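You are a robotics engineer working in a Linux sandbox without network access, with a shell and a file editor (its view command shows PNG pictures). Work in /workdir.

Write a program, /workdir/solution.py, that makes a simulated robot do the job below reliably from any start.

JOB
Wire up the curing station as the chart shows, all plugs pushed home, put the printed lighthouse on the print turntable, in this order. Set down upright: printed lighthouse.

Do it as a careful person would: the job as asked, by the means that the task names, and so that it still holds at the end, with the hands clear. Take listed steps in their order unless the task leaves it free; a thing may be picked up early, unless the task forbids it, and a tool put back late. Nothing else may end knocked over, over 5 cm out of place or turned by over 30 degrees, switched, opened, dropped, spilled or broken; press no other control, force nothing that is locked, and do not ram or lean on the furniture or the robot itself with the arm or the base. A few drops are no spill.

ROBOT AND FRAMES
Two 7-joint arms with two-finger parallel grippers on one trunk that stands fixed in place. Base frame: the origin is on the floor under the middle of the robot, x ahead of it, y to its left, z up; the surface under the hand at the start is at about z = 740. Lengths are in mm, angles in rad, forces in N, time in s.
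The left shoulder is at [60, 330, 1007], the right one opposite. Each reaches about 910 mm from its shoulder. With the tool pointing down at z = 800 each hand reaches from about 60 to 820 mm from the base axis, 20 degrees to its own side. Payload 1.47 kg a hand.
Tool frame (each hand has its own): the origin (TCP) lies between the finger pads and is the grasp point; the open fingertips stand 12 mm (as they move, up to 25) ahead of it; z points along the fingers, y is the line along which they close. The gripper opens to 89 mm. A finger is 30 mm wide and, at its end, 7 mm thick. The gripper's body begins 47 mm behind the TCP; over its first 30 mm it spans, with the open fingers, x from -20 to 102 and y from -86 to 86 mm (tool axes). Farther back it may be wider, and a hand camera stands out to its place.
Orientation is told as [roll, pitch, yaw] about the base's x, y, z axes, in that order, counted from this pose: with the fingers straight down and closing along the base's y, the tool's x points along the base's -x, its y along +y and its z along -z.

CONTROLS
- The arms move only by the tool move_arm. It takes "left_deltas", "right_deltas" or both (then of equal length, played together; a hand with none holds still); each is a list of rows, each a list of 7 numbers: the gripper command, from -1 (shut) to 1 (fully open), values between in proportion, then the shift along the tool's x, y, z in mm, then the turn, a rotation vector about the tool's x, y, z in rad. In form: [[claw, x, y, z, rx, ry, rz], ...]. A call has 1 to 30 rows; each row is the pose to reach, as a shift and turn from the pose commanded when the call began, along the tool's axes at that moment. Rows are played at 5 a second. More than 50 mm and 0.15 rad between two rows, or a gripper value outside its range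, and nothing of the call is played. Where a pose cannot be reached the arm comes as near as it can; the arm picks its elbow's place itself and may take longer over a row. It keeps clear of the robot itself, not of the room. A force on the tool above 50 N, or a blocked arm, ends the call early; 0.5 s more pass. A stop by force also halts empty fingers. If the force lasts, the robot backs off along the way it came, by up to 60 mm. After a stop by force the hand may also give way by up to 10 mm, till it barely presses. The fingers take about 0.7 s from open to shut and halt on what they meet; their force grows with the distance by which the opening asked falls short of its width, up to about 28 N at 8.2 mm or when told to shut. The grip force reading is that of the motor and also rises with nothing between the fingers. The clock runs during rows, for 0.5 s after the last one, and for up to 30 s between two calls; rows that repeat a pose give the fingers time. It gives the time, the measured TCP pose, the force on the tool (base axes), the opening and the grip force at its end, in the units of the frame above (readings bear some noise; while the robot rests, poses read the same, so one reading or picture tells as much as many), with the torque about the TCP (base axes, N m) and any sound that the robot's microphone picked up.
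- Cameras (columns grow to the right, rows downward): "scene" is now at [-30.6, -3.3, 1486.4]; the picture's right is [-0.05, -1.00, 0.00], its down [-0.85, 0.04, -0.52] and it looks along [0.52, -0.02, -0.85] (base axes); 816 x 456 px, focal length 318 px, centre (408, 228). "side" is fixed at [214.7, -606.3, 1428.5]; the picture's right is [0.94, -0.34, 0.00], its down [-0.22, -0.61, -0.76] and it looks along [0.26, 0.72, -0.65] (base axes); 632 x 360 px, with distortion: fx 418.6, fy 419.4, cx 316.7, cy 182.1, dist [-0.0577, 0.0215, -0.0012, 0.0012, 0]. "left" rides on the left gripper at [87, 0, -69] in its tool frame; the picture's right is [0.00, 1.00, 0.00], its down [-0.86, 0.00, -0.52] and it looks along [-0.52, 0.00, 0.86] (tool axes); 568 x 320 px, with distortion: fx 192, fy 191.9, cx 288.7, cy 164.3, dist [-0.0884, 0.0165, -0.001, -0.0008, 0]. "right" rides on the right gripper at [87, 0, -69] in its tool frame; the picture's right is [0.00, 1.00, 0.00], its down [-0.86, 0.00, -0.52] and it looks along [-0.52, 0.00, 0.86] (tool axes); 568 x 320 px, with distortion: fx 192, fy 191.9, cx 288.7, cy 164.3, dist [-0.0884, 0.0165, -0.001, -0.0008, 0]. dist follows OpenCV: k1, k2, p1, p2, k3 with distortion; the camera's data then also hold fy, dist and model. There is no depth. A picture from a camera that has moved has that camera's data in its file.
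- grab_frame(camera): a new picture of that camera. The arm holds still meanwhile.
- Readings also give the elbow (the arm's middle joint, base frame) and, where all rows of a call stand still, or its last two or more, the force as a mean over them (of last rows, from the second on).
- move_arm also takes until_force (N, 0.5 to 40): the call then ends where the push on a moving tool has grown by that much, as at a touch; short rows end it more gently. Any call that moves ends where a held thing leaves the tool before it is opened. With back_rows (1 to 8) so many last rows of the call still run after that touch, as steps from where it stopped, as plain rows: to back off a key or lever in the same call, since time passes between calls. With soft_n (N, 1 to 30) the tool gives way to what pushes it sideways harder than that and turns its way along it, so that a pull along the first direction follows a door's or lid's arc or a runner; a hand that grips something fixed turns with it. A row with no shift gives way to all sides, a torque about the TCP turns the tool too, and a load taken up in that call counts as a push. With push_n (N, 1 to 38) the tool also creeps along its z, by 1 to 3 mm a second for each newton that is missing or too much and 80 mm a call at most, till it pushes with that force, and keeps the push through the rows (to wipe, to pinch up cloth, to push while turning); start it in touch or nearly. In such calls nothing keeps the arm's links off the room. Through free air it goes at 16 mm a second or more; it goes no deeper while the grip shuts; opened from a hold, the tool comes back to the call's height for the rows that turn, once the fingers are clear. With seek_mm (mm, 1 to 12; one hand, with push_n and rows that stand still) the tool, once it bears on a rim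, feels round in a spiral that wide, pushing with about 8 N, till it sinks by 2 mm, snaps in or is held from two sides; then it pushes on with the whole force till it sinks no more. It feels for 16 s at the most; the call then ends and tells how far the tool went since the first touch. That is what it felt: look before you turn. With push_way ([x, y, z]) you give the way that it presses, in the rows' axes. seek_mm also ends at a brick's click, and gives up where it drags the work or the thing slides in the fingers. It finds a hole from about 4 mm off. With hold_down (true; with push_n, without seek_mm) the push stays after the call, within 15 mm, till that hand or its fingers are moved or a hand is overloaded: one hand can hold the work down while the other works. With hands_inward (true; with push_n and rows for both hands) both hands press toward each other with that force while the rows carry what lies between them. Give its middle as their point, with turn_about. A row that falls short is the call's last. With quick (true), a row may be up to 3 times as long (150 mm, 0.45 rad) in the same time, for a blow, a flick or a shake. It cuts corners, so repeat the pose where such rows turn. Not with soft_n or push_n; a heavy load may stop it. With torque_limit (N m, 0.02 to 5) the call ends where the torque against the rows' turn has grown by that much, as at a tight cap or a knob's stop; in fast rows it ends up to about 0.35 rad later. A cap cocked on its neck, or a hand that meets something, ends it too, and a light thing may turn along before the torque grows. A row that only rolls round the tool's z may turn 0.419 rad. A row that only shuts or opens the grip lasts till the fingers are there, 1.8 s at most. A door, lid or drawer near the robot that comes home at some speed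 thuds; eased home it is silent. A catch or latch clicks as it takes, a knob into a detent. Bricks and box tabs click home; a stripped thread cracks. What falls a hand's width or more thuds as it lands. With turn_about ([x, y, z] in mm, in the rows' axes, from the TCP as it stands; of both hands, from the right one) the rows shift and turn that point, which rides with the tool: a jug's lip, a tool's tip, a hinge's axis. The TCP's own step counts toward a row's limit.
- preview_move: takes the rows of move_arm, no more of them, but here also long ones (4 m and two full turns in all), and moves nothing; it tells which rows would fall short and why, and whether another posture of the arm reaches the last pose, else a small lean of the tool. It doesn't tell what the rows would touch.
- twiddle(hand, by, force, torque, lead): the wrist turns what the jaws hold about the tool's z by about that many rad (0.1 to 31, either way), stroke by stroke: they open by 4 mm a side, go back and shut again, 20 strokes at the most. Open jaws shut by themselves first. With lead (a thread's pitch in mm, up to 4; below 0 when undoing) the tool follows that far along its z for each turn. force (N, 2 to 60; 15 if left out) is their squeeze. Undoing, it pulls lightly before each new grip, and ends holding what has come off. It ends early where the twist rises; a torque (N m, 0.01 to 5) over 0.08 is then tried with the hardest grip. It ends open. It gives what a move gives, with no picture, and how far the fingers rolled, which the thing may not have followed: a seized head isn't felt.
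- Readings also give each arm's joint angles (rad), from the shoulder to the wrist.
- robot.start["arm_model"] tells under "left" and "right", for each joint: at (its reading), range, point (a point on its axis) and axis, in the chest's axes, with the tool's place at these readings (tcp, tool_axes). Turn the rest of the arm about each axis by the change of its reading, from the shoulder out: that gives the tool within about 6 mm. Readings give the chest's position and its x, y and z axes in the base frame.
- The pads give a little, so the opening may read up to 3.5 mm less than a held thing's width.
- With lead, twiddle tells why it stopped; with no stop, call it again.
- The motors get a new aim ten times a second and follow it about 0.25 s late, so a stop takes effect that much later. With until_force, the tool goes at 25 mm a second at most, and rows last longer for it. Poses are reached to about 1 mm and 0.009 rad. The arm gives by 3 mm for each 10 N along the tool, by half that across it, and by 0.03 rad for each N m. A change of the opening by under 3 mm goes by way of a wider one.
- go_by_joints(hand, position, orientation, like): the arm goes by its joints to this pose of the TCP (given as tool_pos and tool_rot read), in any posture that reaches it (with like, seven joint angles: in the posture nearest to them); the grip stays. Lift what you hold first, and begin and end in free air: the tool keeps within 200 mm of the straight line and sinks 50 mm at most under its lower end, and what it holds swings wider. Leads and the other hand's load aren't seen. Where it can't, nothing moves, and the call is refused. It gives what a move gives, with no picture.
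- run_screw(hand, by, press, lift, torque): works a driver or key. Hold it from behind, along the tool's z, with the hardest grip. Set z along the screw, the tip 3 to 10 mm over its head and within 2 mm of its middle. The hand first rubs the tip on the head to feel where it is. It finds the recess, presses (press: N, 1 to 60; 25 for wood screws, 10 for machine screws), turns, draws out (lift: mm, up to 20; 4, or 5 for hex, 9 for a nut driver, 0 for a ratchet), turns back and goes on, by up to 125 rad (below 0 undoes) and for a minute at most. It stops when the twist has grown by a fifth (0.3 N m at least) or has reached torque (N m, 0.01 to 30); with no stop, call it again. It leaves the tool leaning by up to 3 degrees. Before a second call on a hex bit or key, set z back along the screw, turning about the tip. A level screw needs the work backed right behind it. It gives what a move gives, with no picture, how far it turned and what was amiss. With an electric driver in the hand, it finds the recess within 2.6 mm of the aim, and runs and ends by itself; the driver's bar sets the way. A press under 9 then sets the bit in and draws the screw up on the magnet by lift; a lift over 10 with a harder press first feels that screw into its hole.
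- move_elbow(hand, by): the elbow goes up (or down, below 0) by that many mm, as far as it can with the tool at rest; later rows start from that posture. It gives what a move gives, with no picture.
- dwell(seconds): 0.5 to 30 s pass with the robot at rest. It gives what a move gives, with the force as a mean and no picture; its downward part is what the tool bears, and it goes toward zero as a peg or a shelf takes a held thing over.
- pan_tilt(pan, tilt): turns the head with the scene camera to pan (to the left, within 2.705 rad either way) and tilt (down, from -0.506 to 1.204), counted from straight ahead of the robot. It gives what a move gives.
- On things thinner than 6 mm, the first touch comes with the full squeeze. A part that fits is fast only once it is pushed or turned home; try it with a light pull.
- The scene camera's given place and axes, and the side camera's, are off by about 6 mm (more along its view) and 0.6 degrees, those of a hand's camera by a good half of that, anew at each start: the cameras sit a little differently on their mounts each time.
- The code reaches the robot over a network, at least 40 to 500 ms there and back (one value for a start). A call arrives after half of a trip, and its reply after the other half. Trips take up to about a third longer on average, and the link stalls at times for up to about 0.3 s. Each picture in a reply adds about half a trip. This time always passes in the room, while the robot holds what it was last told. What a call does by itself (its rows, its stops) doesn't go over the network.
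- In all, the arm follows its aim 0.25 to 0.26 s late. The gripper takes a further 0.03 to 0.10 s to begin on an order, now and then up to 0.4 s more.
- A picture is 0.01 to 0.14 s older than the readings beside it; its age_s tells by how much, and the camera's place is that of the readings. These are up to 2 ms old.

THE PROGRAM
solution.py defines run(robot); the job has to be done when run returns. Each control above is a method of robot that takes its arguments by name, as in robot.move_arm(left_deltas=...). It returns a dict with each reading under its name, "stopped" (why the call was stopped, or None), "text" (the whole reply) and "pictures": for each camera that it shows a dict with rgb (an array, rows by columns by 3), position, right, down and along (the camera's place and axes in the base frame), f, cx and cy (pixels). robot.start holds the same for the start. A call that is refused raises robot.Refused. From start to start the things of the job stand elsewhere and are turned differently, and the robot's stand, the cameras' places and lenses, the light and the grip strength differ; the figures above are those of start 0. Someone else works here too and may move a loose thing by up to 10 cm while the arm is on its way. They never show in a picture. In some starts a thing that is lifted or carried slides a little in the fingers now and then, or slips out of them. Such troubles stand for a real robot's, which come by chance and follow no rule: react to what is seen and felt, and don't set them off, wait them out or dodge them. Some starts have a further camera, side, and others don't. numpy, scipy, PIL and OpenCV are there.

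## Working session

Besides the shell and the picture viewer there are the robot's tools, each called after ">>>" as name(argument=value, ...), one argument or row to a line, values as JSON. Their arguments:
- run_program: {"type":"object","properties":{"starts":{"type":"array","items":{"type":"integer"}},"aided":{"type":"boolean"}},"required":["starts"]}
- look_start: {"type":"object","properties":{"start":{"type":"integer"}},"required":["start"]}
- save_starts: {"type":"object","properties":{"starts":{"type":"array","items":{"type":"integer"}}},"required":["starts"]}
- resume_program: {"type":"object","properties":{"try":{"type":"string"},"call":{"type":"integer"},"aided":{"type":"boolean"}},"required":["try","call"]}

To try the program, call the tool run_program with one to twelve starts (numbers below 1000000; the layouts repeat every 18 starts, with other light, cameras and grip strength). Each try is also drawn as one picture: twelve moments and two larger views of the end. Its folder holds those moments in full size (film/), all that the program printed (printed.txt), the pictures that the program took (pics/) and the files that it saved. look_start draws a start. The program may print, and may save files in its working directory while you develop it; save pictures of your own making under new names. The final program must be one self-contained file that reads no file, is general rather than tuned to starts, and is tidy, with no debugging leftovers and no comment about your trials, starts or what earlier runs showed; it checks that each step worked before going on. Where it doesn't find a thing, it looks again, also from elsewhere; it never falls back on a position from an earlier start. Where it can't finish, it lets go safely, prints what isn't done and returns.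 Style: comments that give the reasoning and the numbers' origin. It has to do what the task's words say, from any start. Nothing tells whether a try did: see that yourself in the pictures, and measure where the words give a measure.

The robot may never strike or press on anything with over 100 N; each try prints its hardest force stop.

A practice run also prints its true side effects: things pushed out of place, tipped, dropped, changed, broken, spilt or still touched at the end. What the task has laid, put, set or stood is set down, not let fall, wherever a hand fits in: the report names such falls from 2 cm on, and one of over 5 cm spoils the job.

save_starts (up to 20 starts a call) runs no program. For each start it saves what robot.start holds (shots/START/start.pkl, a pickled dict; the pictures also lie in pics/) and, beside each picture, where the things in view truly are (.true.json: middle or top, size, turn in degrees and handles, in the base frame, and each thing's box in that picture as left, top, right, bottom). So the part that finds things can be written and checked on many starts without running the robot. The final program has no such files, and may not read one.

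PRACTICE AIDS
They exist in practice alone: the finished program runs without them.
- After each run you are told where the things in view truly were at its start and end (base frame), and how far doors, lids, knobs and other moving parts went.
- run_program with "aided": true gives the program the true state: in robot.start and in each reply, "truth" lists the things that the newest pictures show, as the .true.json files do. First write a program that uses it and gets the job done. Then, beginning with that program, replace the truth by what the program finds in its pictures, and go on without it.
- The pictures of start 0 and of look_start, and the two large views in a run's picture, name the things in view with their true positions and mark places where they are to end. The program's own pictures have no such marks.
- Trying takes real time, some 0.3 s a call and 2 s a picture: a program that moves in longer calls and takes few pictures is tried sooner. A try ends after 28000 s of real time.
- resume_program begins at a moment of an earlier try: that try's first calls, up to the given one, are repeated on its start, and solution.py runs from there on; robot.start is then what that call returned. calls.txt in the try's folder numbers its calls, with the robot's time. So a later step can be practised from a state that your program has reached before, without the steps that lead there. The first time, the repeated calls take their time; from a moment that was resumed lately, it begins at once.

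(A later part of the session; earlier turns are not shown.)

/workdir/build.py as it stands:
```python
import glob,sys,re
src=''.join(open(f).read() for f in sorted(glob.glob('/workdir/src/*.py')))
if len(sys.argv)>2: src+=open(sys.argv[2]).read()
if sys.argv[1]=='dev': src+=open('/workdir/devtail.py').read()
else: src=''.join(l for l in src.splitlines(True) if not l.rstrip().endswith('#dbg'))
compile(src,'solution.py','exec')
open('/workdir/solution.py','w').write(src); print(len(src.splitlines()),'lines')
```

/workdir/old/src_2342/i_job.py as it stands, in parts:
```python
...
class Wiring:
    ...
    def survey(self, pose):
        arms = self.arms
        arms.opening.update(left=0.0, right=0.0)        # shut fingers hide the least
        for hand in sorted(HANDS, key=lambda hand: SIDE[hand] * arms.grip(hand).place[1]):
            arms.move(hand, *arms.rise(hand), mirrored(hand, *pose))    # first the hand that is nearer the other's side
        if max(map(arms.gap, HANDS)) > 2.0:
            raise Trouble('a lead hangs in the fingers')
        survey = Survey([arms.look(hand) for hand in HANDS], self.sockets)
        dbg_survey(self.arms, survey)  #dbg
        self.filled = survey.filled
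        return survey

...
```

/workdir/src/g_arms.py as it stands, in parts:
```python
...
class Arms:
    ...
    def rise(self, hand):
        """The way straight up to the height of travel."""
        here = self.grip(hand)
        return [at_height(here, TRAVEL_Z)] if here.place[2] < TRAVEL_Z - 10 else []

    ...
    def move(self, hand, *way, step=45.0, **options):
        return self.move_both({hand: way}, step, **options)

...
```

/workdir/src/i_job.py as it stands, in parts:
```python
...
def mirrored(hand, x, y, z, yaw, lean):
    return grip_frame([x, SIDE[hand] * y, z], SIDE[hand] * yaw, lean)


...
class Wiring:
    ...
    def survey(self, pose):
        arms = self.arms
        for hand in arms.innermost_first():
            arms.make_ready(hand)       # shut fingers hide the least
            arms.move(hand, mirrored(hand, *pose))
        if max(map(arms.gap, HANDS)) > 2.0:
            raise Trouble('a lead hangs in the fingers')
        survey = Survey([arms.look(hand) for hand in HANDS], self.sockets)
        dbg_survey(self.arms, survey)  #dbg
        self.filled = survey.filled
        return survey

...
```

```bash
cd /workdir && cat src/b_view.py src/c_station.py src/d_shapes.py
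```

```text
# ---------------------------------------------------------------- pictures
class View:
    """One picture with its camera, told in the station's frame."""

    def __init__(self, picture, station=Frame(), mount=np.zeros(6)):
        self.rgb = picture['rgb']
        u, _, v = np.linalg.svd(np.array([picture['right'], picture['down'], picture['along']]).T)
        self.given = Frame(picture['position'], u @ v)
        self.focal = np.array([picture['f'], picture.get('fy', picture['f'])], float)
        self.centre = np.array([picture['cx'], picture['cy']], float)
        self.dist = np.array(picture.get('dist', np.zeros(5)), float)
        self._maps = {}
        self.place_in(station, mount)

    def place_in(self, station, mount=np.zeros(6)):
        """The mount (shift, rotation vector) corrects the camera's given pose."""
        self.camera = station.relate(self.given.nudged(mount))

    def project(self, points):
        """Pixels of points; those behind or far beside the camera fall off the picture."""
        local = self.camera.inner(points)
        depth = np.maximum(local[..., 2], 1e-3)
        x, y = np.clip(local[..., 0] / depth, -3, 3), np.clip(local[..., 1] / depth, -3, 3)
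        k1, k2, p1, p2, k3 = self.dist
        r2 = x * x + y * y
        gain = 1 + r2 * (k1 + r2 * (k2 + r2 * k3))
        bent = np.stack([x * gain + 2 * p1 * x * y + p2 * (r2 + 2 * x * x),
                         y * gain + 2 * p2 * x * y + p1 * (r2 + 2 * y * y)], -1)
        return bent * self.focal + self.centre

    def scale_at(self, point):
        """Pixels per mm."""
        return self.focal[0] / max(self.camera.inner(point)[2], 20.0)

    def at_pixels(self, image, pixels, outside=0.0, how=cv2.INTER_LINEAR):
        flat = pixels.reshape(-1, pixels.shape[-2], 2).astype(np.float32)
        values = cv2.remap(image, flat, None, how, borderMode=cv2.BORDER_CONSTANT, borderValue=(outside,) * 3)
        return values.reshape(pixels.shape[:-1] + image.shape[2:])

    def at_points(self, image, points, outside=0.0, how=cv2.INTER_LINEAR):
        return self.at_pixels(image, self.project(points), outside, how)

    @property
    def balanced(self):
        """The picture scaled so that its grey parts (bench, boxes, wall) are about (1, 1, 1)."""
        if 'balanced' not in self._maps:
            rgb = self.rgb.astype(np.float32)
            pixels = rgb[::3, ::3].reshape(-1, 3)
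            pixels = pixels[pixels.max(1) > 0.5 * np.percentile(pixels.max(1), 80)]
            white = np.median(pixels, 0)
            for spread in (0.2, 0.08):
                scaled = pixels / white
                white = np.median(pixels[np.ptp(scaled, axis=1) < spread * scaled.max(1)], 0)
            self._maps['balanced'] = rgb / white
        return self._maps['balanced']

    def colour(self, name):
        """How much of each pixel has this colour: about 1 on a lit plug, 0 on grey and black."""
        if name not in self._maps:
            hue, full, gate = COLOURS[name]
            r, g, b = np.moveaxis(self.balanced, -1, 0)
            along = ((r - (g + b) / 2) + 0.866j * (g - b)) * np.exp(-1j * np.radians(hue))
            # Faint pixels have a noisy hue, so the gate has a little room of its own there.
            excess = np.abs(along.imag) - np.tan(np.radians(gate)) * along.real - 0.02
            share = np.maximum(along.real, 0) / full * np.clip(1 - excess / 0.04, 0, 1)
            self._maps[name] = share.astype(np.float32)
        return self._maps[name]

    def hidden(self, name):
        """1 where a thing of this colour would not show.

        That is behind the black fingers or another colour, and before a device's coloured ring.
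        """
        if ('hidden', name) not in self._maps:
            others = np.max([self.colour(other) for other in COLOURS if other != name], 0)
            cover = (others > 0.3) | ((self.balanced.max(2) < 0.3) & (self.colour(name) < 0.1))
            cover = (ndimage.binary_dilation(cover, np.ones((3, 3))) & (self.colour(name) < 0.5)).astype(np.float32)
            for y in DEVICE_Y:
                self.paint(cover, ring_at(y) + turned_part((0.0, RING_RADIUS + 1.5)), 1.0)
            self._maps['hidden', name] = cover
        return self._maps['hidden', name]

    def paint(self, image, points, value):
        """Fills the outline of the points' hull, and one more pixel around it."""
        if self.camera.inner(points)[:, 2].min() > 20.0:
            outline = cv2.convexHull(np.round(self.project(points)).astype(np.int32))
            cv2.fillConvexPoly(image, outline, value)
            cv2.polylines(image, [outline], True, value, 2)


def grid(origin, row_axis, rows, column_axis, columns):
    """Points origin + row * row_axis + column * column_axis, as an array of rows by columns."""
    return (np.asarray(origin, float) + np.asarray(rows)[:, None, None] * np.asarray(row_axis)
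            + np.asarray(columns)[None, :, None] * np.asarray(column_axis))


def peak_of(scores):
    """Row, column (to a fraction of a cell) and height of the highest score."""
    row, column = np.unravel_index(np.argmax(scores), scores.shape)
    place = [float(row), float(column)]
    for axis, (index, line) in enumerate(((row, scores[:, column]), (column, scores[row]))):
        if 0 < index < len(line) - 1:
            before, here, after = line[index - 1:index + 2]
            place[axis] += 0.5 * (before - after) / min(before - 2 * here + after, -1e-9)
    return place[0], place[1], float(scores[row, column])


# ---------------------------------------------------------------- the station and its chart
def ring_at(y):
    return np.array([0.0, y, RING_Z])


def find_station(view):
    """The station's frame, roughly, from its four coloured socket rings in a scene picture."""
    step = 3.0
    view.place_in(Frame())
    xs, ys = np.arange(350.0, 900.0, step), np.arange(-750.0, 750.0, step)
    points = grid((BENCH_Z + RING_Z) * UP, AHEAD, xs, LEFT, ys)
    spots = []
    for name in LEADS:
        top = view.at_points(view.colour(name), points)
        spots.append(cv2.GaussianBlur(top, None, 1.5) - 2 * cv2.GaussianBlur(top, None, 7.0))
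    spots = ndimage.maximum_filter(np.array(spots), (1, 3, 3))
    best = (0.0, None)
    for yaw in np.radians(np.arange(-12.0, 12.5, 0.5)):
        slots = np.array([np.roll(spots, (round(y * np.sin(yaw) / step), round(-y * np.cos(yaw) / step)), (1, 2))
                          for y in DEVICE_Y]).clip(0, 0.6)
        # Each slot holds a ring and each colour fills a slot; the weakest of them counts most.
        both = np.concatenate([slots.max(0), slots.max(1)])
        row, column, score = peak_of(cv2.GaussianBlur(both.min(0) + 0.2 * both.mean(0), None, 1.0))
        if score > best[0]:
            best = (score, level_frame(xs[0] + step * row, ys[0] + step * column, BENCH_Z, yaw))
    if best[0] < 0.2:
        raise Trouble('the station is not in sight')
    view.place_in(best[1])
    return best[1]


def read_chart(view):
    """The leads' colours in the order of the chart's rows, which is that of ports 1 to 4."""
    step = 2.0
    # The chart leans behind the boxes; on an upright plane near it each lead is a long level bar.
    points = grid(150.0 * AHEAD, UP, np.arange(310.0, -10.0, -step), LEFT, np.arange(-330.0, 330.0, step))
    rows = {}
    for name in LEADS:
        drawn = ndimage.maximum_filter(view.at_points(view.colour(name), points), (5, 1))
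        bar = ndimage.percentile_filter(drawn, 10, (1, 45))
        row, _, strength = peak_of(cv2.GaussianBlur(bar, None, 2.0))
        if strength < 0.2:
            raise Trouble(f'the chart\'s {name} row is not in sight')
        rows[name] = row * step
    if np.diff(sorted(rows.values())).min() < 20.0:
        raise Trouble('the chart\'s rows cannot be told apart')
    return sorted(LEADS, key=rows.get)


def ring_match(view, depth, low_y, high_y, reach):
    """Likeness to a socket (dark hole, mid-tone ring, white face) over the plane x = depth."""
    step, half = 0.5, 29
    radius = np.hypot(*np.mgrid[-half:half + 1, -half:half + 1]) * step
    pattern = np.clip(radius - HOLE_RADIUS + 0.5, 0, 1) + np.clip(radius - RING_RADIUS + 0.5, 0, 1)
    margin = reach + half * step
    zs, ys = RING_Z + np.arange(-margin, margin + step, step), np.arange(low_y - margin, high_y + margin + step, step)
    front = view.at_points(view.balanced.min(2), grid(depth * AHEAD, UP, zs, LEFT, ys), how=cv2.INTER_CUBIC)
    return cv2.matchTemplate(front, pattern.astype(np.float32), cv2.TM_CCOEFF_NORMED), zs[half:-half], ys[half:-half]


def shift_station(view, station):
    """The rough station moved so that its eight sockets fall on the rings in a hand's picture."""
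    view.place_in(station)
    shifts = np.arange(-36.0, 37.0)
    best = (0.0, None)
    for depth in shifts[::6]:
        scores, _, ys = ring_match(view, depth, min(SOCKET_Y) + shifts[0], max(SOCKET_Y) + shifts[-1], 12.0)
        line = ndimage.maximum_filter1d(np.maximum(scores.max(0) - 0.6, 0), 9)
        total = ndimage.gaussian_filter1d(sum(np.interp(shifts + y, ys, line) for y in SOCKET_Y), 2)
        if total.max() > best[0]:
            best = (total.max(), station.carry(Frame([depth, shifts[total.argmax()], 0.0])))
    if best[0] < 1.0:
        raise Trouble('the sockets are not in sight')
    return best[1]


def rings_seen(view, reach=14.0):
    """Where on the plane of the fronts each socket shows that is clear in the picture."""
    found = {}
    for y in SOCKET_Y:
        scores, zs, ys = ring_match(view, 0.0, y, y, reach)
        row, column, score = peak_of(scores)
        if score > 0.88:
            found[y] = np.array([0.0, np.interp(column, range(len(ys)), ys), np.interp(row, range(len(zs)), zs)])
    return found


def calibrate(views, station):
    """The station's frame and the camera's mount that agree with all sightings by one hand.

    A hand camera's given pose is some mm off.  Views with the hand turned and leaned differently
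    tell that error from the station's place.  Each arm gets its own frame, which takes up the
    errors of that arm.
    """
    sightings = []
    for view in views:
        view.place_in(station)
        found = rings_seen(view)
        if found:
            sightings.append((view, [ring_at(y) for y in found], view.project(list(found.values()))))
    if sum(len(rings) for _, rings, _ in sightings) < 12:
        raise Trouble('too few sockets were seen')
    spread = np.array([4.0] * 3 + [0.007] * 3)      # the stated mounting error, mm and rad

    def misses(x):
        for view in views:
            view.place_in(level_frame(*x[:4]), x[4:] * spread)
        parts = [(view.project(rings) - pixels).ravel() for view, rings, pixels in sightings]
        return np.concatenate(parts + [0.15 * x[4:]])

    start = np.concatenate([station.place, [station.yaw], np.zeros(6)])
    best = least_squares(misses, start, x_scale='jac', loss='soft_l1', f_scale=0.3).x
    if np.median(np.abs(misses(best))) > 0.4:       # px; a right match leaves about 0.1
        raise Trouble('the sightings of the sockets disagree')
    return level_frame(*best[:4]), best[4:] * spread


def ring_colours(views):
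    """Which device socket belongs to each lead: its ring has the lead's colour."""
    angles = np.linspace(0, 2 * np.pi, 16, endpoint=False)[:, None]
    points = np.array([ring_at(y) + 7.5 * (np.cos(angles) * UP + np.sin(angles) * LEFT) for y in DEVICE_Y])
    devices = {}
    for name in LEADS:
        shares = np.max([np.median(v.at_points(v.colour(name), points), 1) for v in views], 0)
        if shares.max() < 0.4:
            raise Trouble(f'no device has a {name} socket')
        devices[name] = DEVICE_Y[int(shares.argmax())]
    return devices


# ---------------------------------------------------------------- shapes fitted to pictures
def rounded_box(half, radius):
    """Points whose hull is a box with rounded edges."""
    ways = [way for way in itertools.product((0, 1), repeat=3) if any(way)]
    corner = np.array([np.array(half) - radius + radius * np.array(way) / norm(way) for way in ways])
    return np.concatenate([corner * signs for signs in itertools.product((-1, 1), repeat=3)])


def turned_part(*profile):
    """Points whose hull is a solid of revolution about x, from pairs of x and radius."""
    angles = np.linspace(0, 2 * np.pi, 14, endpoint=False)
    return np.array([[x, radius * np.cos(a), radius * np.sin(a)] for x, radius in profile for a in angles])


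class Shape:
    """Convex parts in a thing's own frame.  A tail is drawn, but its surroundings are not judged."""

    def __init__(self, parts, tail=()):
        self.parts, self.drawn = list(parts), list(parts) + list(tail)


# A plug's frame: origin in the middle of its body, x towards the pin.  Behind the body come the
# tapered strain relief and the cable.  The grey pin does not show against the bench.
PLUG_HALF_LENGTH, PLUG_HALF_WIDTH, PIN_TIP = 13.0, 7.0, 24.0
PLUG = Shape([rounded_box((PLUG_HALF_LENGTH, PLUG_HALF_WIDTH, PLUG_HALF_WIDTH), 2.0),
              turned_part((-13.0, 4.0), (-24.0, 2.5))], [turned_part((-24.0, 1.8), (-40.0, 1.8))])


# The lighthouse's frame: origin under its base, x up its axis.  Base, tower, gallery and roof.
TOWER_RADIUS = 16.0
TOWER = Shape([turned_part((0.0, TOWER_RADIUS), (6.0, TOWER_RADIUS)), turned_part((6.0, 12.0), (36.0, 9.5)),
               turned_part((35.0, 10.0), (39.0, 13.0), (43.0, 13.0)), turned_part((50.0, 9.0), (60.0, 0.5))])
UPRIGHT = euler(0.0, -np.pi / 2, 0.0)


def depth_inside(view, parts, frame, pixels):
    """How many px each pixel lies inside the outline of the parts (below 0: outside)."""
    depths = []
    for part in parts:
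        corners = view.project(frame.outer(part))
        corners = corners[cv2.convexHull(corners.astype(np.float32), returnPoints=False).ravel()]
        edges = np.roll(corners, -1, 0) - corners
        normals = edges[:, ::-1] * (-1, 1) / np.maximum(np.linalg.norm(edges, axis=1), 1e-9)[:, None]
        depths.append((pixels @ normals.T - (corners * normals).sum(1)).min(1))
    return np.max(depths, 0)


class Patch:
    """The pixels of a view on and around a thing, without those where it may be hidden."""

    def __init__(self, view, colour, shape, frame, margin):
        self.view, self.shape = view, shape
        self.scale = view.scale_at(frame.place)
        reach = margin * self.scale + 1.0
        corners = view.project(frame.outer(np.concatenate(shape.parts)))
        size = np.array(view.rgb.shape[1::-1])
        low = np.clip(corners.min(0) - reach, 0, size).astype(int)
        high = np.clip(corners.max(0) + reach + 1, 0, size).astype(int)
        pixels = np.mgrid[low[0]:high[0], low[1]:high[1]].reshape(2, -1).T
        pixels = pixels[view.hidden(colour)[pixels[:, 1], pixels[:, 0]] == 0]
        self.pixels = pixels[depth_inside(view, shape.parts, frame, pixels) > -reach]
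        rows, columns = self.pixels[:, 1], self.pixels[:, 0]
        amount = view.colour(colour)[rows, columns]
        purity = amount / np.maximum(view.balanced[rows, columns].max(1), 0.15)
        lit, pure = np.percentile([amount, purity], 92, axis=1) if len(amount) else (1.0, 1.0)
        # Side faces have about 0.6 of the lit faces' colour; in deep shade only its purity is left.
        self.seen = np.maximum(amount / (0.65 * np.clip(lit, 0.5, 1.1)),
                               (purity / max(pure, 0.8) - 0.5) / 0.35).clip(0, 1)
        self.area = cv2.contourArea(cv2.convexHull(corners.astype(np.float32)))

    def drawn(self, frame):
        depth = depth_inside(self.view, self.shape.drawn, frame, self.pixels)
        return 0.5 + 0.5 * np.tanh((depth + 0.2) / 1.1)     # the lens blurs edges by about 1 px


def likeness(views, colour, shape, frame):
    """Near 1 where the shape is filled with the colour and has none around it in the worst view."""
    scores = []
    for view in views:
        patch = Patch(view, colour, shape, frame, 4.0)
        drawn = patch.drawn(frame)
        if drawn.sum() > 0.3 * patch.area > 0:
            inside, outside = np.maximum(drawn - 0.5, 0), np.maximum(0.2 - drawn, 0)
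            scores.append(inside @ patch.seen / (inside.sum() + 1e-9)
                          - 0.7 * outside @ patch.seen / (outside.sum() + 1e-9))
    return float(min(scores, default=0.0))


def fit_shape(views, colour, shape, start, spread, margins=(6.0, 3.5)):
    """The frame near start whose outline fits the views best.

    spread tells how far it may shift (mm) and turn (rad) along its own axes; 0 holds it.
    """
    free = np.diag(np.array(spread, float))[np.array(spread) > 0]
    found = np.zeros(len(free))
    for margin in margins:
        patches = [Patch(view, colour, shape, start.nudged(found @ free), margin) for view in views]

        def misses(x):
            trial = start.nudged(x @ free)
            return np.concatenate([patch.drawn(trial) - patch.seen for patch in patches] + [0.7 * x])

        # An offset keeps the solver's steps and its first trust region from shrinking near zero.
        found = least_squares(lambda x: misses(x - 1.0), found + 1.0, diff_step=0.01, xtol=2e-3, ftol=1e-3,
                              max_nfev=20).x - 1.0
    return start.nudged(found @ free)
```

```bash
cd /workdir && python3 - <<'E'
p='src/i_job.py'; s=open(p).read()
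s=s.replace('''            arms.move(hand, mirrored(hand, *pose))
        if max(map''','''            arms.move(hand, *arms.rise(hand), mirrored(hand, *pose))
        if max(map''')
open(p,'w').write(s)
E
python3 build.py dev e4.py && cat src/e_bench.py src/e_survey.py
```

```text
2084 lines
# ---------------------------------------------------------------- what lies on the bench
CELL, BENCH_EDGE = 2.0, -322.0
LEADS_REACH, TOWER_REACH = 440.0, 540.0     # how far to either side these are looked for


def bench_level(z, reach=LEADS_REACH):
    return grid(z * UP, AHEAD, np.arange(-380.0, 0.0, CELL), LEFT, np.arange(-reach, reach, CELL))


def agreed(views, colours, points, without=None):
    """For each colour, how well all views that see the points agree that it is there.

    A plug's frame given as without is left out.
    """
    shares, hidden = [], []
    for view in views:
        pixels = view.project(points)
        blank = np.zeros(view.rgb.shape[:2], np.float32)
        for part in PLUG.parts if without is not None else ():
            view.paint(blank, without.outer(part), 1.0)
        shares.append([view.at_pixels(view.colour(name), pixels) for name in colours])
        hidden.append([view.at_pixels(np.maximum(view.hidden(name), blank), pixels, 1.0) for name in colours])
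    shares, hidden = np.array(shares), np.array(hidden)
    return np.minimum(np.maximum(shares, hidden).min(0), (shares * (1 - hidden)).max(0))


def blobs(layers, levels, blur, count):
    """The middles of the thickest patches in maps of one colour at several levels."""
    # One view alone cannot tell the height, so the lowest is preferred.
    scores = np.array([cv2.GaussianBlur(layer, None, blur / CELL) for layer in layers]) - 0.003 * levels[..., 2]
    best = scores.max(0)
    rows, columns = np.nonzero((best == ndimage.maximum_filter(best, 11)) & (best > 0.2))
    peaks = sorted(zip(rows, columns), key=lambda cell: -best[cell])[:count]
    return [levels[scores[:, row, column].argmax(), row, column] for row, column in peaks]


def plug_near(views, colour, place):
    """The plug that best explains a blob, and its likeness."""
    yaws = np.radians(np.arange(-180.0, 180.0, 20.0))
    rough = np.array([likeness(views, colour, PLUG, level_frame(*place, yaw)) for yaw in yaws])
    if rough.max() < 0.3:
        return Frame(place), 0.0
    # The body looks the same from both ends; after the fit the strain relief tells them apart.
    fits = [fit_shape(views, colour, PLUG, level_frame(*place, yaws[rough.argmax()] + turn), (6, 6, 3, 0, 0.1, 0.3))
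            for turn in (0.0, np.pi)]
    return max(((fit, likeness(views, colour, PLUG, fit)) for fit in fits), key=lambda pair: pair[1])


def seat(y, out=0.0):
    """The frame of a plug that is this far out of home; at home its body is 1 mm off the front."""
    return Frame([-PLUG_HALF_LENGTH - 1.0 - out, y, PIN_Z])


def room_in(view):
    """A function that tells how far places are from all that is neither plain grey nor the lighthouse."""
    odd = (np.ptp(view.balanced, axis=2) > 0.17) | (view.balanced.max(2) < 0.3)
    odd &= ~ndimage.binary_dilation(view.colour('purple') > 0.15, iterations=2)
    # One view does not tell whether a thing lies flat or is raised, as a tool's handle is.
    points = np.concatenate([bench_level(z, TOWER_REACH) for z in (3.0, 30.0)])
    taken = cKDTree(points[view.at_points(odd.astype(np.float32), points, 1.0) > 0.3, :2])
    return lambda places: taken.query(places[..., :2])[0]


def stands(tower):
    return tower.rise > 1.0


def fit_tower(view, start):
    """The lighthouse's frame near start, on the same floor and standing or lying as that."""
    return fit_shape([view], 'purple', TOWER, start,
                     (0, 10, 10, 0, 0, 0) if stands(start) else (10, 10, 0, 0, 0, 0.2), (12.0, 4.0))


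def find_tower(views):
    """The lighthouse's frame: standing or lying on the bench, or standing on the turntable; else None."""
    levels = np.array([bench_level(z, TOWER_REACH) for z in (15.0, 28.0)])
    layers = [agreed(views, ['purple'], level)[0] for level in levels]
    fits = []
    for x, y, z in [place * [1, 1, 0] for place in blobs(layers, levels, 7.0, 2)] + [TURNTABLE]:
        fits.append(fit_shape(views, 'purple', TOWER, Frame([x, y, z], UPRIGHT), (0, 15, 15, 0, 0, 0), (14, 8, 4)))
        if z > 0 or likeness(views, 'purple', TOWER, fits[-1]) > 0.82:
            break
        # Lying, it rests on the rims of its base and its gallery.
        lying = [level_frame(x, y, 14.5, yaw).nudged([-24.0, 0, 0, 0, 0.07, 0]) for yaw in np.arange(0, 6.2, 0.52)]
        lying.sort(key=lambda frame: -likeness(views, 'purple', TOWER, frame))
        fits += [fit_shape(views, 'purple', TOWER, raised(frame, 1.5), (12, 12, 0, 0, 0, 0.3), (10, 4))
                 for frame in lying[:3]]
    # What seems to be inside the boxes is something on the line of sight to there.
    fits = [fit for fit in fits if fit.place[0] < -10.0 or norm(fit.place - TURNTABLE) < 30.0]
    scores = [likeness(views, 'purple', TOWER, fit) for fit in fits]
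    dbg('   tower', [(fit, round(score, 2)) for fit, score in zip(fits, scores)])  #dbg
    return fits[np.argmax(scores)] if max(scores, default=0.0) > 0.62 else None


# ---------------------------------------------------------------- how the leads lie
# A lead's course runs from the nose of one plug to that of the other, in equal links.
LEAD_LENGTH, LINKS, CABLE_RADIUS = 458.0, 36, 1.8
PLUG_TAIL = 24.0            # from a plug's middle to the end of its strain relief
CABLE_LENGTH = LEAD_LENGTH - 2 * (PLUG_HALF_LENGTH + PLUG_TAIL)


def crossings(first, second):
    """Where two courses (complex x + iy) cross as seen from above: rows of how many links along each it is."""
    apart = second - first[:, None]
    # How far to the left of each link of the one course each point of the other lies.
    of_first = ((first[1:] - first[:-1]).conj()[:, None] * apart[:-1]).imag
    of_second = ((second[:-1] - second[1:]).conj() * apart[:, :-1]).imag
    i, j = np.nonzero((of_first[:, :-1] * of_first[:, 1:] < 0) & (of_second[:-1] * of_second[1:] < 0))
    return np.stack([i + of_second[i, j] / (of_second[i, j] - of_second[i + 1, j]),
                     j + of_first[i, j] / (of_first[i, j] - of_first[i, j + 1])], -1)


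def flat(points):
    """Places on the bench as complex numbers."""
    return points[..., 0] + 1j * points[..., 1]


def along(points, links):
    """The points of a course so many links from its start."""
    return np.stack([np.interp(links, range(len(points)), column) for column in points.T], -1)


def evenly(points, count):
    lengths = np.concatenate([[0.0], np.cumsum(np.linalg.norm(np.diff(points, axis=0), axis=1))])
    return along(points, np.interp(np.linspace(0, lengths[-1], count), lengths, range(len(points))))


def cheapest_way(costs, start, end):
    """The cost and the cells (rows, columns) of the cheapest way across a map of costs."""
    cells = np.arange(costs.size).reshape(costs.shape)
    pairs = ((cells[1:], cells[:-1], 1.0), (cells[:, 1:], cells[:, :-1], 1.0),
             (cells[1:, 1:], cells[:-1, :-1], 1.41), (cells[1:, :-1], cells[:-1, 1:], 1.41))
    here, there = (np.concatenate([pair[k].ravel() for pair in pairs]) for k in (0, 1))
    lengths = np.concatenate([np.full(pair[0].size, pair[2]) for pair in pairs])
    graph = sparse.csr_matrix((lengths * (costs.flat[here] + costs.flat[there]), (here, there)), (costs.size,) * 2)
    totals, before = dijkstra(graph, False, cells[end], return_predecessors=True)
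    way = [cells[start]]
    while way[-1] != cells[end]:
        way.append(before[way[-1]])
    return totals[cells[start]], np.unravel_index(way, costs.shape)


def along_sight(view, points, z):
    """The points moved along the view's lines of sight to the height z."""
    eye = view.camera.place
    return eye + (points - eye) * (z - eye[2]) / (points[..., 2:] - eye[2])


def turns(course):
    """The angles between the links of a course."""
    steps = np.diff(flat(course))
    return np.angle(steps[1:] / steps[:-1])


def distance_to(cells, shape):
    free = np.ones(shape, bool)
    free[cells] = False
    return CELL * ndimage.distance_transform_edt(free)


def spare(line):
    """How much of a cable a line from tail to tail leaves unexplained."""
    return CABLE_LENGTH - np.abs(np.diff(flat(evenly(line, 30)))).sum()


def with_loop(way, costs, shown, ground):
    """A way that is far too short for a cable has cut off a loop, which is put back in here."""
    apart = distance_to(way, costs.shape)
    left_out = apart * shown * (apart < spare(ground[way]) / 2)
    if spare(ground[way]) < 70.0 or left_out.max() < 20.0:
        return ground[way]
    apex = np.unravel_index(left_out.argmax(), costs.shape)
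    first, last = np.transpose(way)[[0, -1]]
    _, out = cheapest_way(costs, tuple(first), apex)
    used = (distance_to(out, costs.shape) < 5.0) & (apart > 10.0) & (distance_to(apex, costs.shape) > 10.0)
    cells = tuple(np.hstack([out, cheapest_way(costs + 3.0 * used, apex, tuple(last))[1]]))
    # The loop may run either way round; the cable takes the smoother one.
    line, loop = ground[cells], np.nonzero(apart[cells] > 3.0)[0]
    other = np.concatenate([line[:loop[0]], line[loop[0]:loop[-1]][::-1], line[loop[-1]:]])
    line = min(line, other, key=lambda line: np.sum(turns(evenly(line, 30)) ** 2))
    return min(ground[way], line, key=lambda line: abs(spare(line)))


def line_in(view, colour, plugs, tails):
    """The way from tail to tail that leaves the colour the least in one view, and its cost."""
    ground = bench_level(CABLE_RADIUS) + 20.0 * AHEAD       # raised things show farther off
    shown = view.at_points(view.colour(colour), ground).clip(0, 1)
    covered, unseen = (view.at_points(gain * view.hidden(colour), ground, 1.0) for gain in (1, 0))
    # A gap is likeliest out of the picture or over the bench's edge, then behind something else.
    gaps = np.where((unseen > 0.5) | (ground[..., 0] < BENCH_EDGE), 0.3, 3.0 - 2.0 * covered)
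    ends = [np.unravel_index(np.linalg.norm(ground - end, axis=2).argmin(), shown.shape)
            for end in along_sight(view, tails, CABLE_RADIUS)]
    costs = 0.05 * (1.1 - shown) + gaps * np.clip((0.3 - shown) / 0.2, 0, 1)
    cost, way = cheapest_way(costs, *ends)
    cable = (shown > 0.35) & (covered < 0.5) & (ground[..., 0] > BENCH_EDGE + 10.0)
    for plug in plugs:
        cable &= np.linalg.norm(ground - along_sight(view, plug.place, CABLE_RADIUS), axis=2) > PLUG_TAIL + 8.0
    line = with_loop(way, costs, cable, ground)
    return cost + 0.05 * max(spare(line) - 40.0, 0.0), line


class Survey:
    """What two or more views show of the leads: plugs, courses, and which lies over which."""
    LEVELS = np.array([bench_level(z) for z in (7.0, 13.0, 20.0, 28.0, 36.0, 46.0)])

    def __init__(self, views, sockets):
        self.views, self.sockets = views, sockets
        self.filled = {y for colour in LEADS for y in sockets[colour]
                       if max(likeness(views, colour, PLUG, seat(y, out)) for out in (0.0, 4.0)) > 0.55}
        layers = np.array([agreed(views, LEADS, level) for level in self.LEVELS]).swapaxes(0, 1)
        self.plugs, self.courses = {}, {}       # both from the end that belongs in the left socket
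        for colour, layer in zip(LEADS, layers):
            loose = self.loose_plugs(colour, layer)
            plugs = [seat(y) if y in self.filled else loose.pop() if loose else None for y in sockets[colour]]
            if None in plugs:
                continue
            course = self.trace(colour, plugs)
            # A lead is bent to a U.  It is not twisted if the plug on the U's left goes to the left socket.
            if self.filled.isdisjoint(sockets[colour]) and turns(course).sum() < 0:
                plugs, course = plugs[::-1], course[::-1]
            self.plugs[colour], self.courses[colour] = plugs, course
        self.below = {}         # for each two leads, the links at which the first passes under the second
        for a, b in itertools.combinations(self.courses, 2):
            met, top = self.first_on_top(a, b)
            self.below[a, b], self.below[b, a] = met[~top, 0], met[top, 1]

    def covered_at(self, colour):
        """The links at which a lead passes under others."""
        return np.concatenate([[]] + [links for (lower, _), links in self.below.items() if lower == colour])

    def loose_plugs(self, colour, layers):
        seated = [seat(y).place for y in self.sockets[colour] if y in self.filled]
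        wanted, found = 2 - len(seated), []

        def is_new(place, known):
            # Where one view is blocked, a plug seems to be anywhere on the other's line of sight to it.
            return all(norm(place - other) > 12.0 and norm(along_sight(view, place, other[2]) - other) > 7.0
                       for view in self.views for other in known)

        for place in blobs(layers, self.LEVELS, 4.0, 7):
            if sum(score > 0.8 for score, _ in found) >= wanted:
                break
            known = seated + [plug.place for _, plug in found]
            if is_new(place, known):
                # A plug that seems raised may as well lie farther off, on the bench.
                places = [place] + [along_sight(view, place, PLUG_HALF_WIDTH) for view in self.views if place[2] > 15.0]
                plug, score = max((plug_near(self.views, colour, start) for start in places),
                                  key=lambda fit: fit[1] - 0.005 * fit[0].place[2])
                if score > 0.55 and is_new(plug.place, known):
                    found.append((score, plug))
        for score, plug in found: dbg('  ', colour, plug, round(score, 2))  #dbg
        return [plug for _, plug in sorted(found, key=lambda pair: -pair[0])[:wanted]]

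    def trace(self, colour, plugs):
        """A lead's course.  The view that shows most of it gives its line, the others its height."""
        tails = np.array([plug.outer([-PLUG_TAIL - 4.0, 0.0, 0.0]) for plug in plugs])
        _, line, view = min(((*line_in(view, colour, plugs, tails), view) for view in self.views),
                            key=lambda found: found[0])
        line = evenly(ndimage.gaussian_filter1d(line, 1.5, 0, mode='nearest'), 2 + len(line) // 2)
        heights = np.arange(CABLE_RADIUS, 48.0, 1.5)
        points = along_sight(view, line[:, None], heights[:, None])
        misses = [1 - np.maximum(other.at_points(other.colour(colour), points) / 0.8,
                                 0.7 * other.at_points(other.hidden(colour), points, 1.0)).clip(0, 1)
                  for other in self.views if other is not view]
        ends = [(row, np.abs(heights - tail[2]).argmin()) for row, tail in zip((0, len(line) - 1), tails)]
        # Where the views cannot tell the height, the cable is taken to sink to the bench.
        _, cells = cheapest_way(np.mean(misses, 0) + 0.5 + 0.006 * heights, *ends)
        cable = ndimage.gaussian_filter1d(points[cells], 1.0, 0, mode='nearest')
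        noses = [plug.outer([[PLUG_HALF_LENGTH, 0.0, 0.0], [-PLUG_TAIL, 0.0, 0.0]]) for plug in plugs]
        return evenly(np.concatenate([noses[0], cable, noses[1][::-1]]), LINKS + 1)

    def broken(self, colour, link, reach, other):
        """How clearly the views show the other colour breaking this lead's line near a link."""
        points = along(self.courses[colour], np.clip(link + np.linspace(-reach, reach, 25), 0, LINKS))
        side = np.cross(UP, np.gradient(points, axis=0))
        side /= np.linalg.norm(side, axis=1, keepdims=True) + 1e-9
        strip = points[:, None] + np.arange(-3.5, 3.6, 0.7)[:, None] * side[:, None]
        total = weights = 1e-9
        for view in self.views:
            own, foreign = (view.at_points(view.colour(name), strip).max(1) for name in (colour, other))
            weight = view.scale_at(points[12]) ** 2 * min(own.max(), foreign.max(), 0.5)
            total += weight * np.max((1 - own / (own.max() + 1e-9)) * np.clip(foreign / 0.3, 0, 1))
            weights += weight
        return total / weights

    def first_on_top(self, first, second):
        """The crossings of two leads, and for each whether the first lead is the upper one."""
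        met = crossings(flat(self.courses[first]), flat(self.courses[second]))
        tops = []
        for s, t in met:
            # The stretch that is judged ends halfway to the next crossing of the same two.
            reach = np.clip(0.5 * np.abs(met[met[:, 0] != s, 0] - s).min(initial=9.0), 0.8, 1.6)
            higher = along(self.courses[first], s)[2] - along(self.courses[second], t)[2]
            score = self.broken(second, t, reach, first) - self.broken(first, s, reach, second) + (higher / 10.0) ** 3
            dbg('      cross', first, second, along(self.courses[first], s).round(), round(higher, 1), round(score, 2))  #dbg
            tops.append(score > 0)
        return met, np.array(tops, bool)
```

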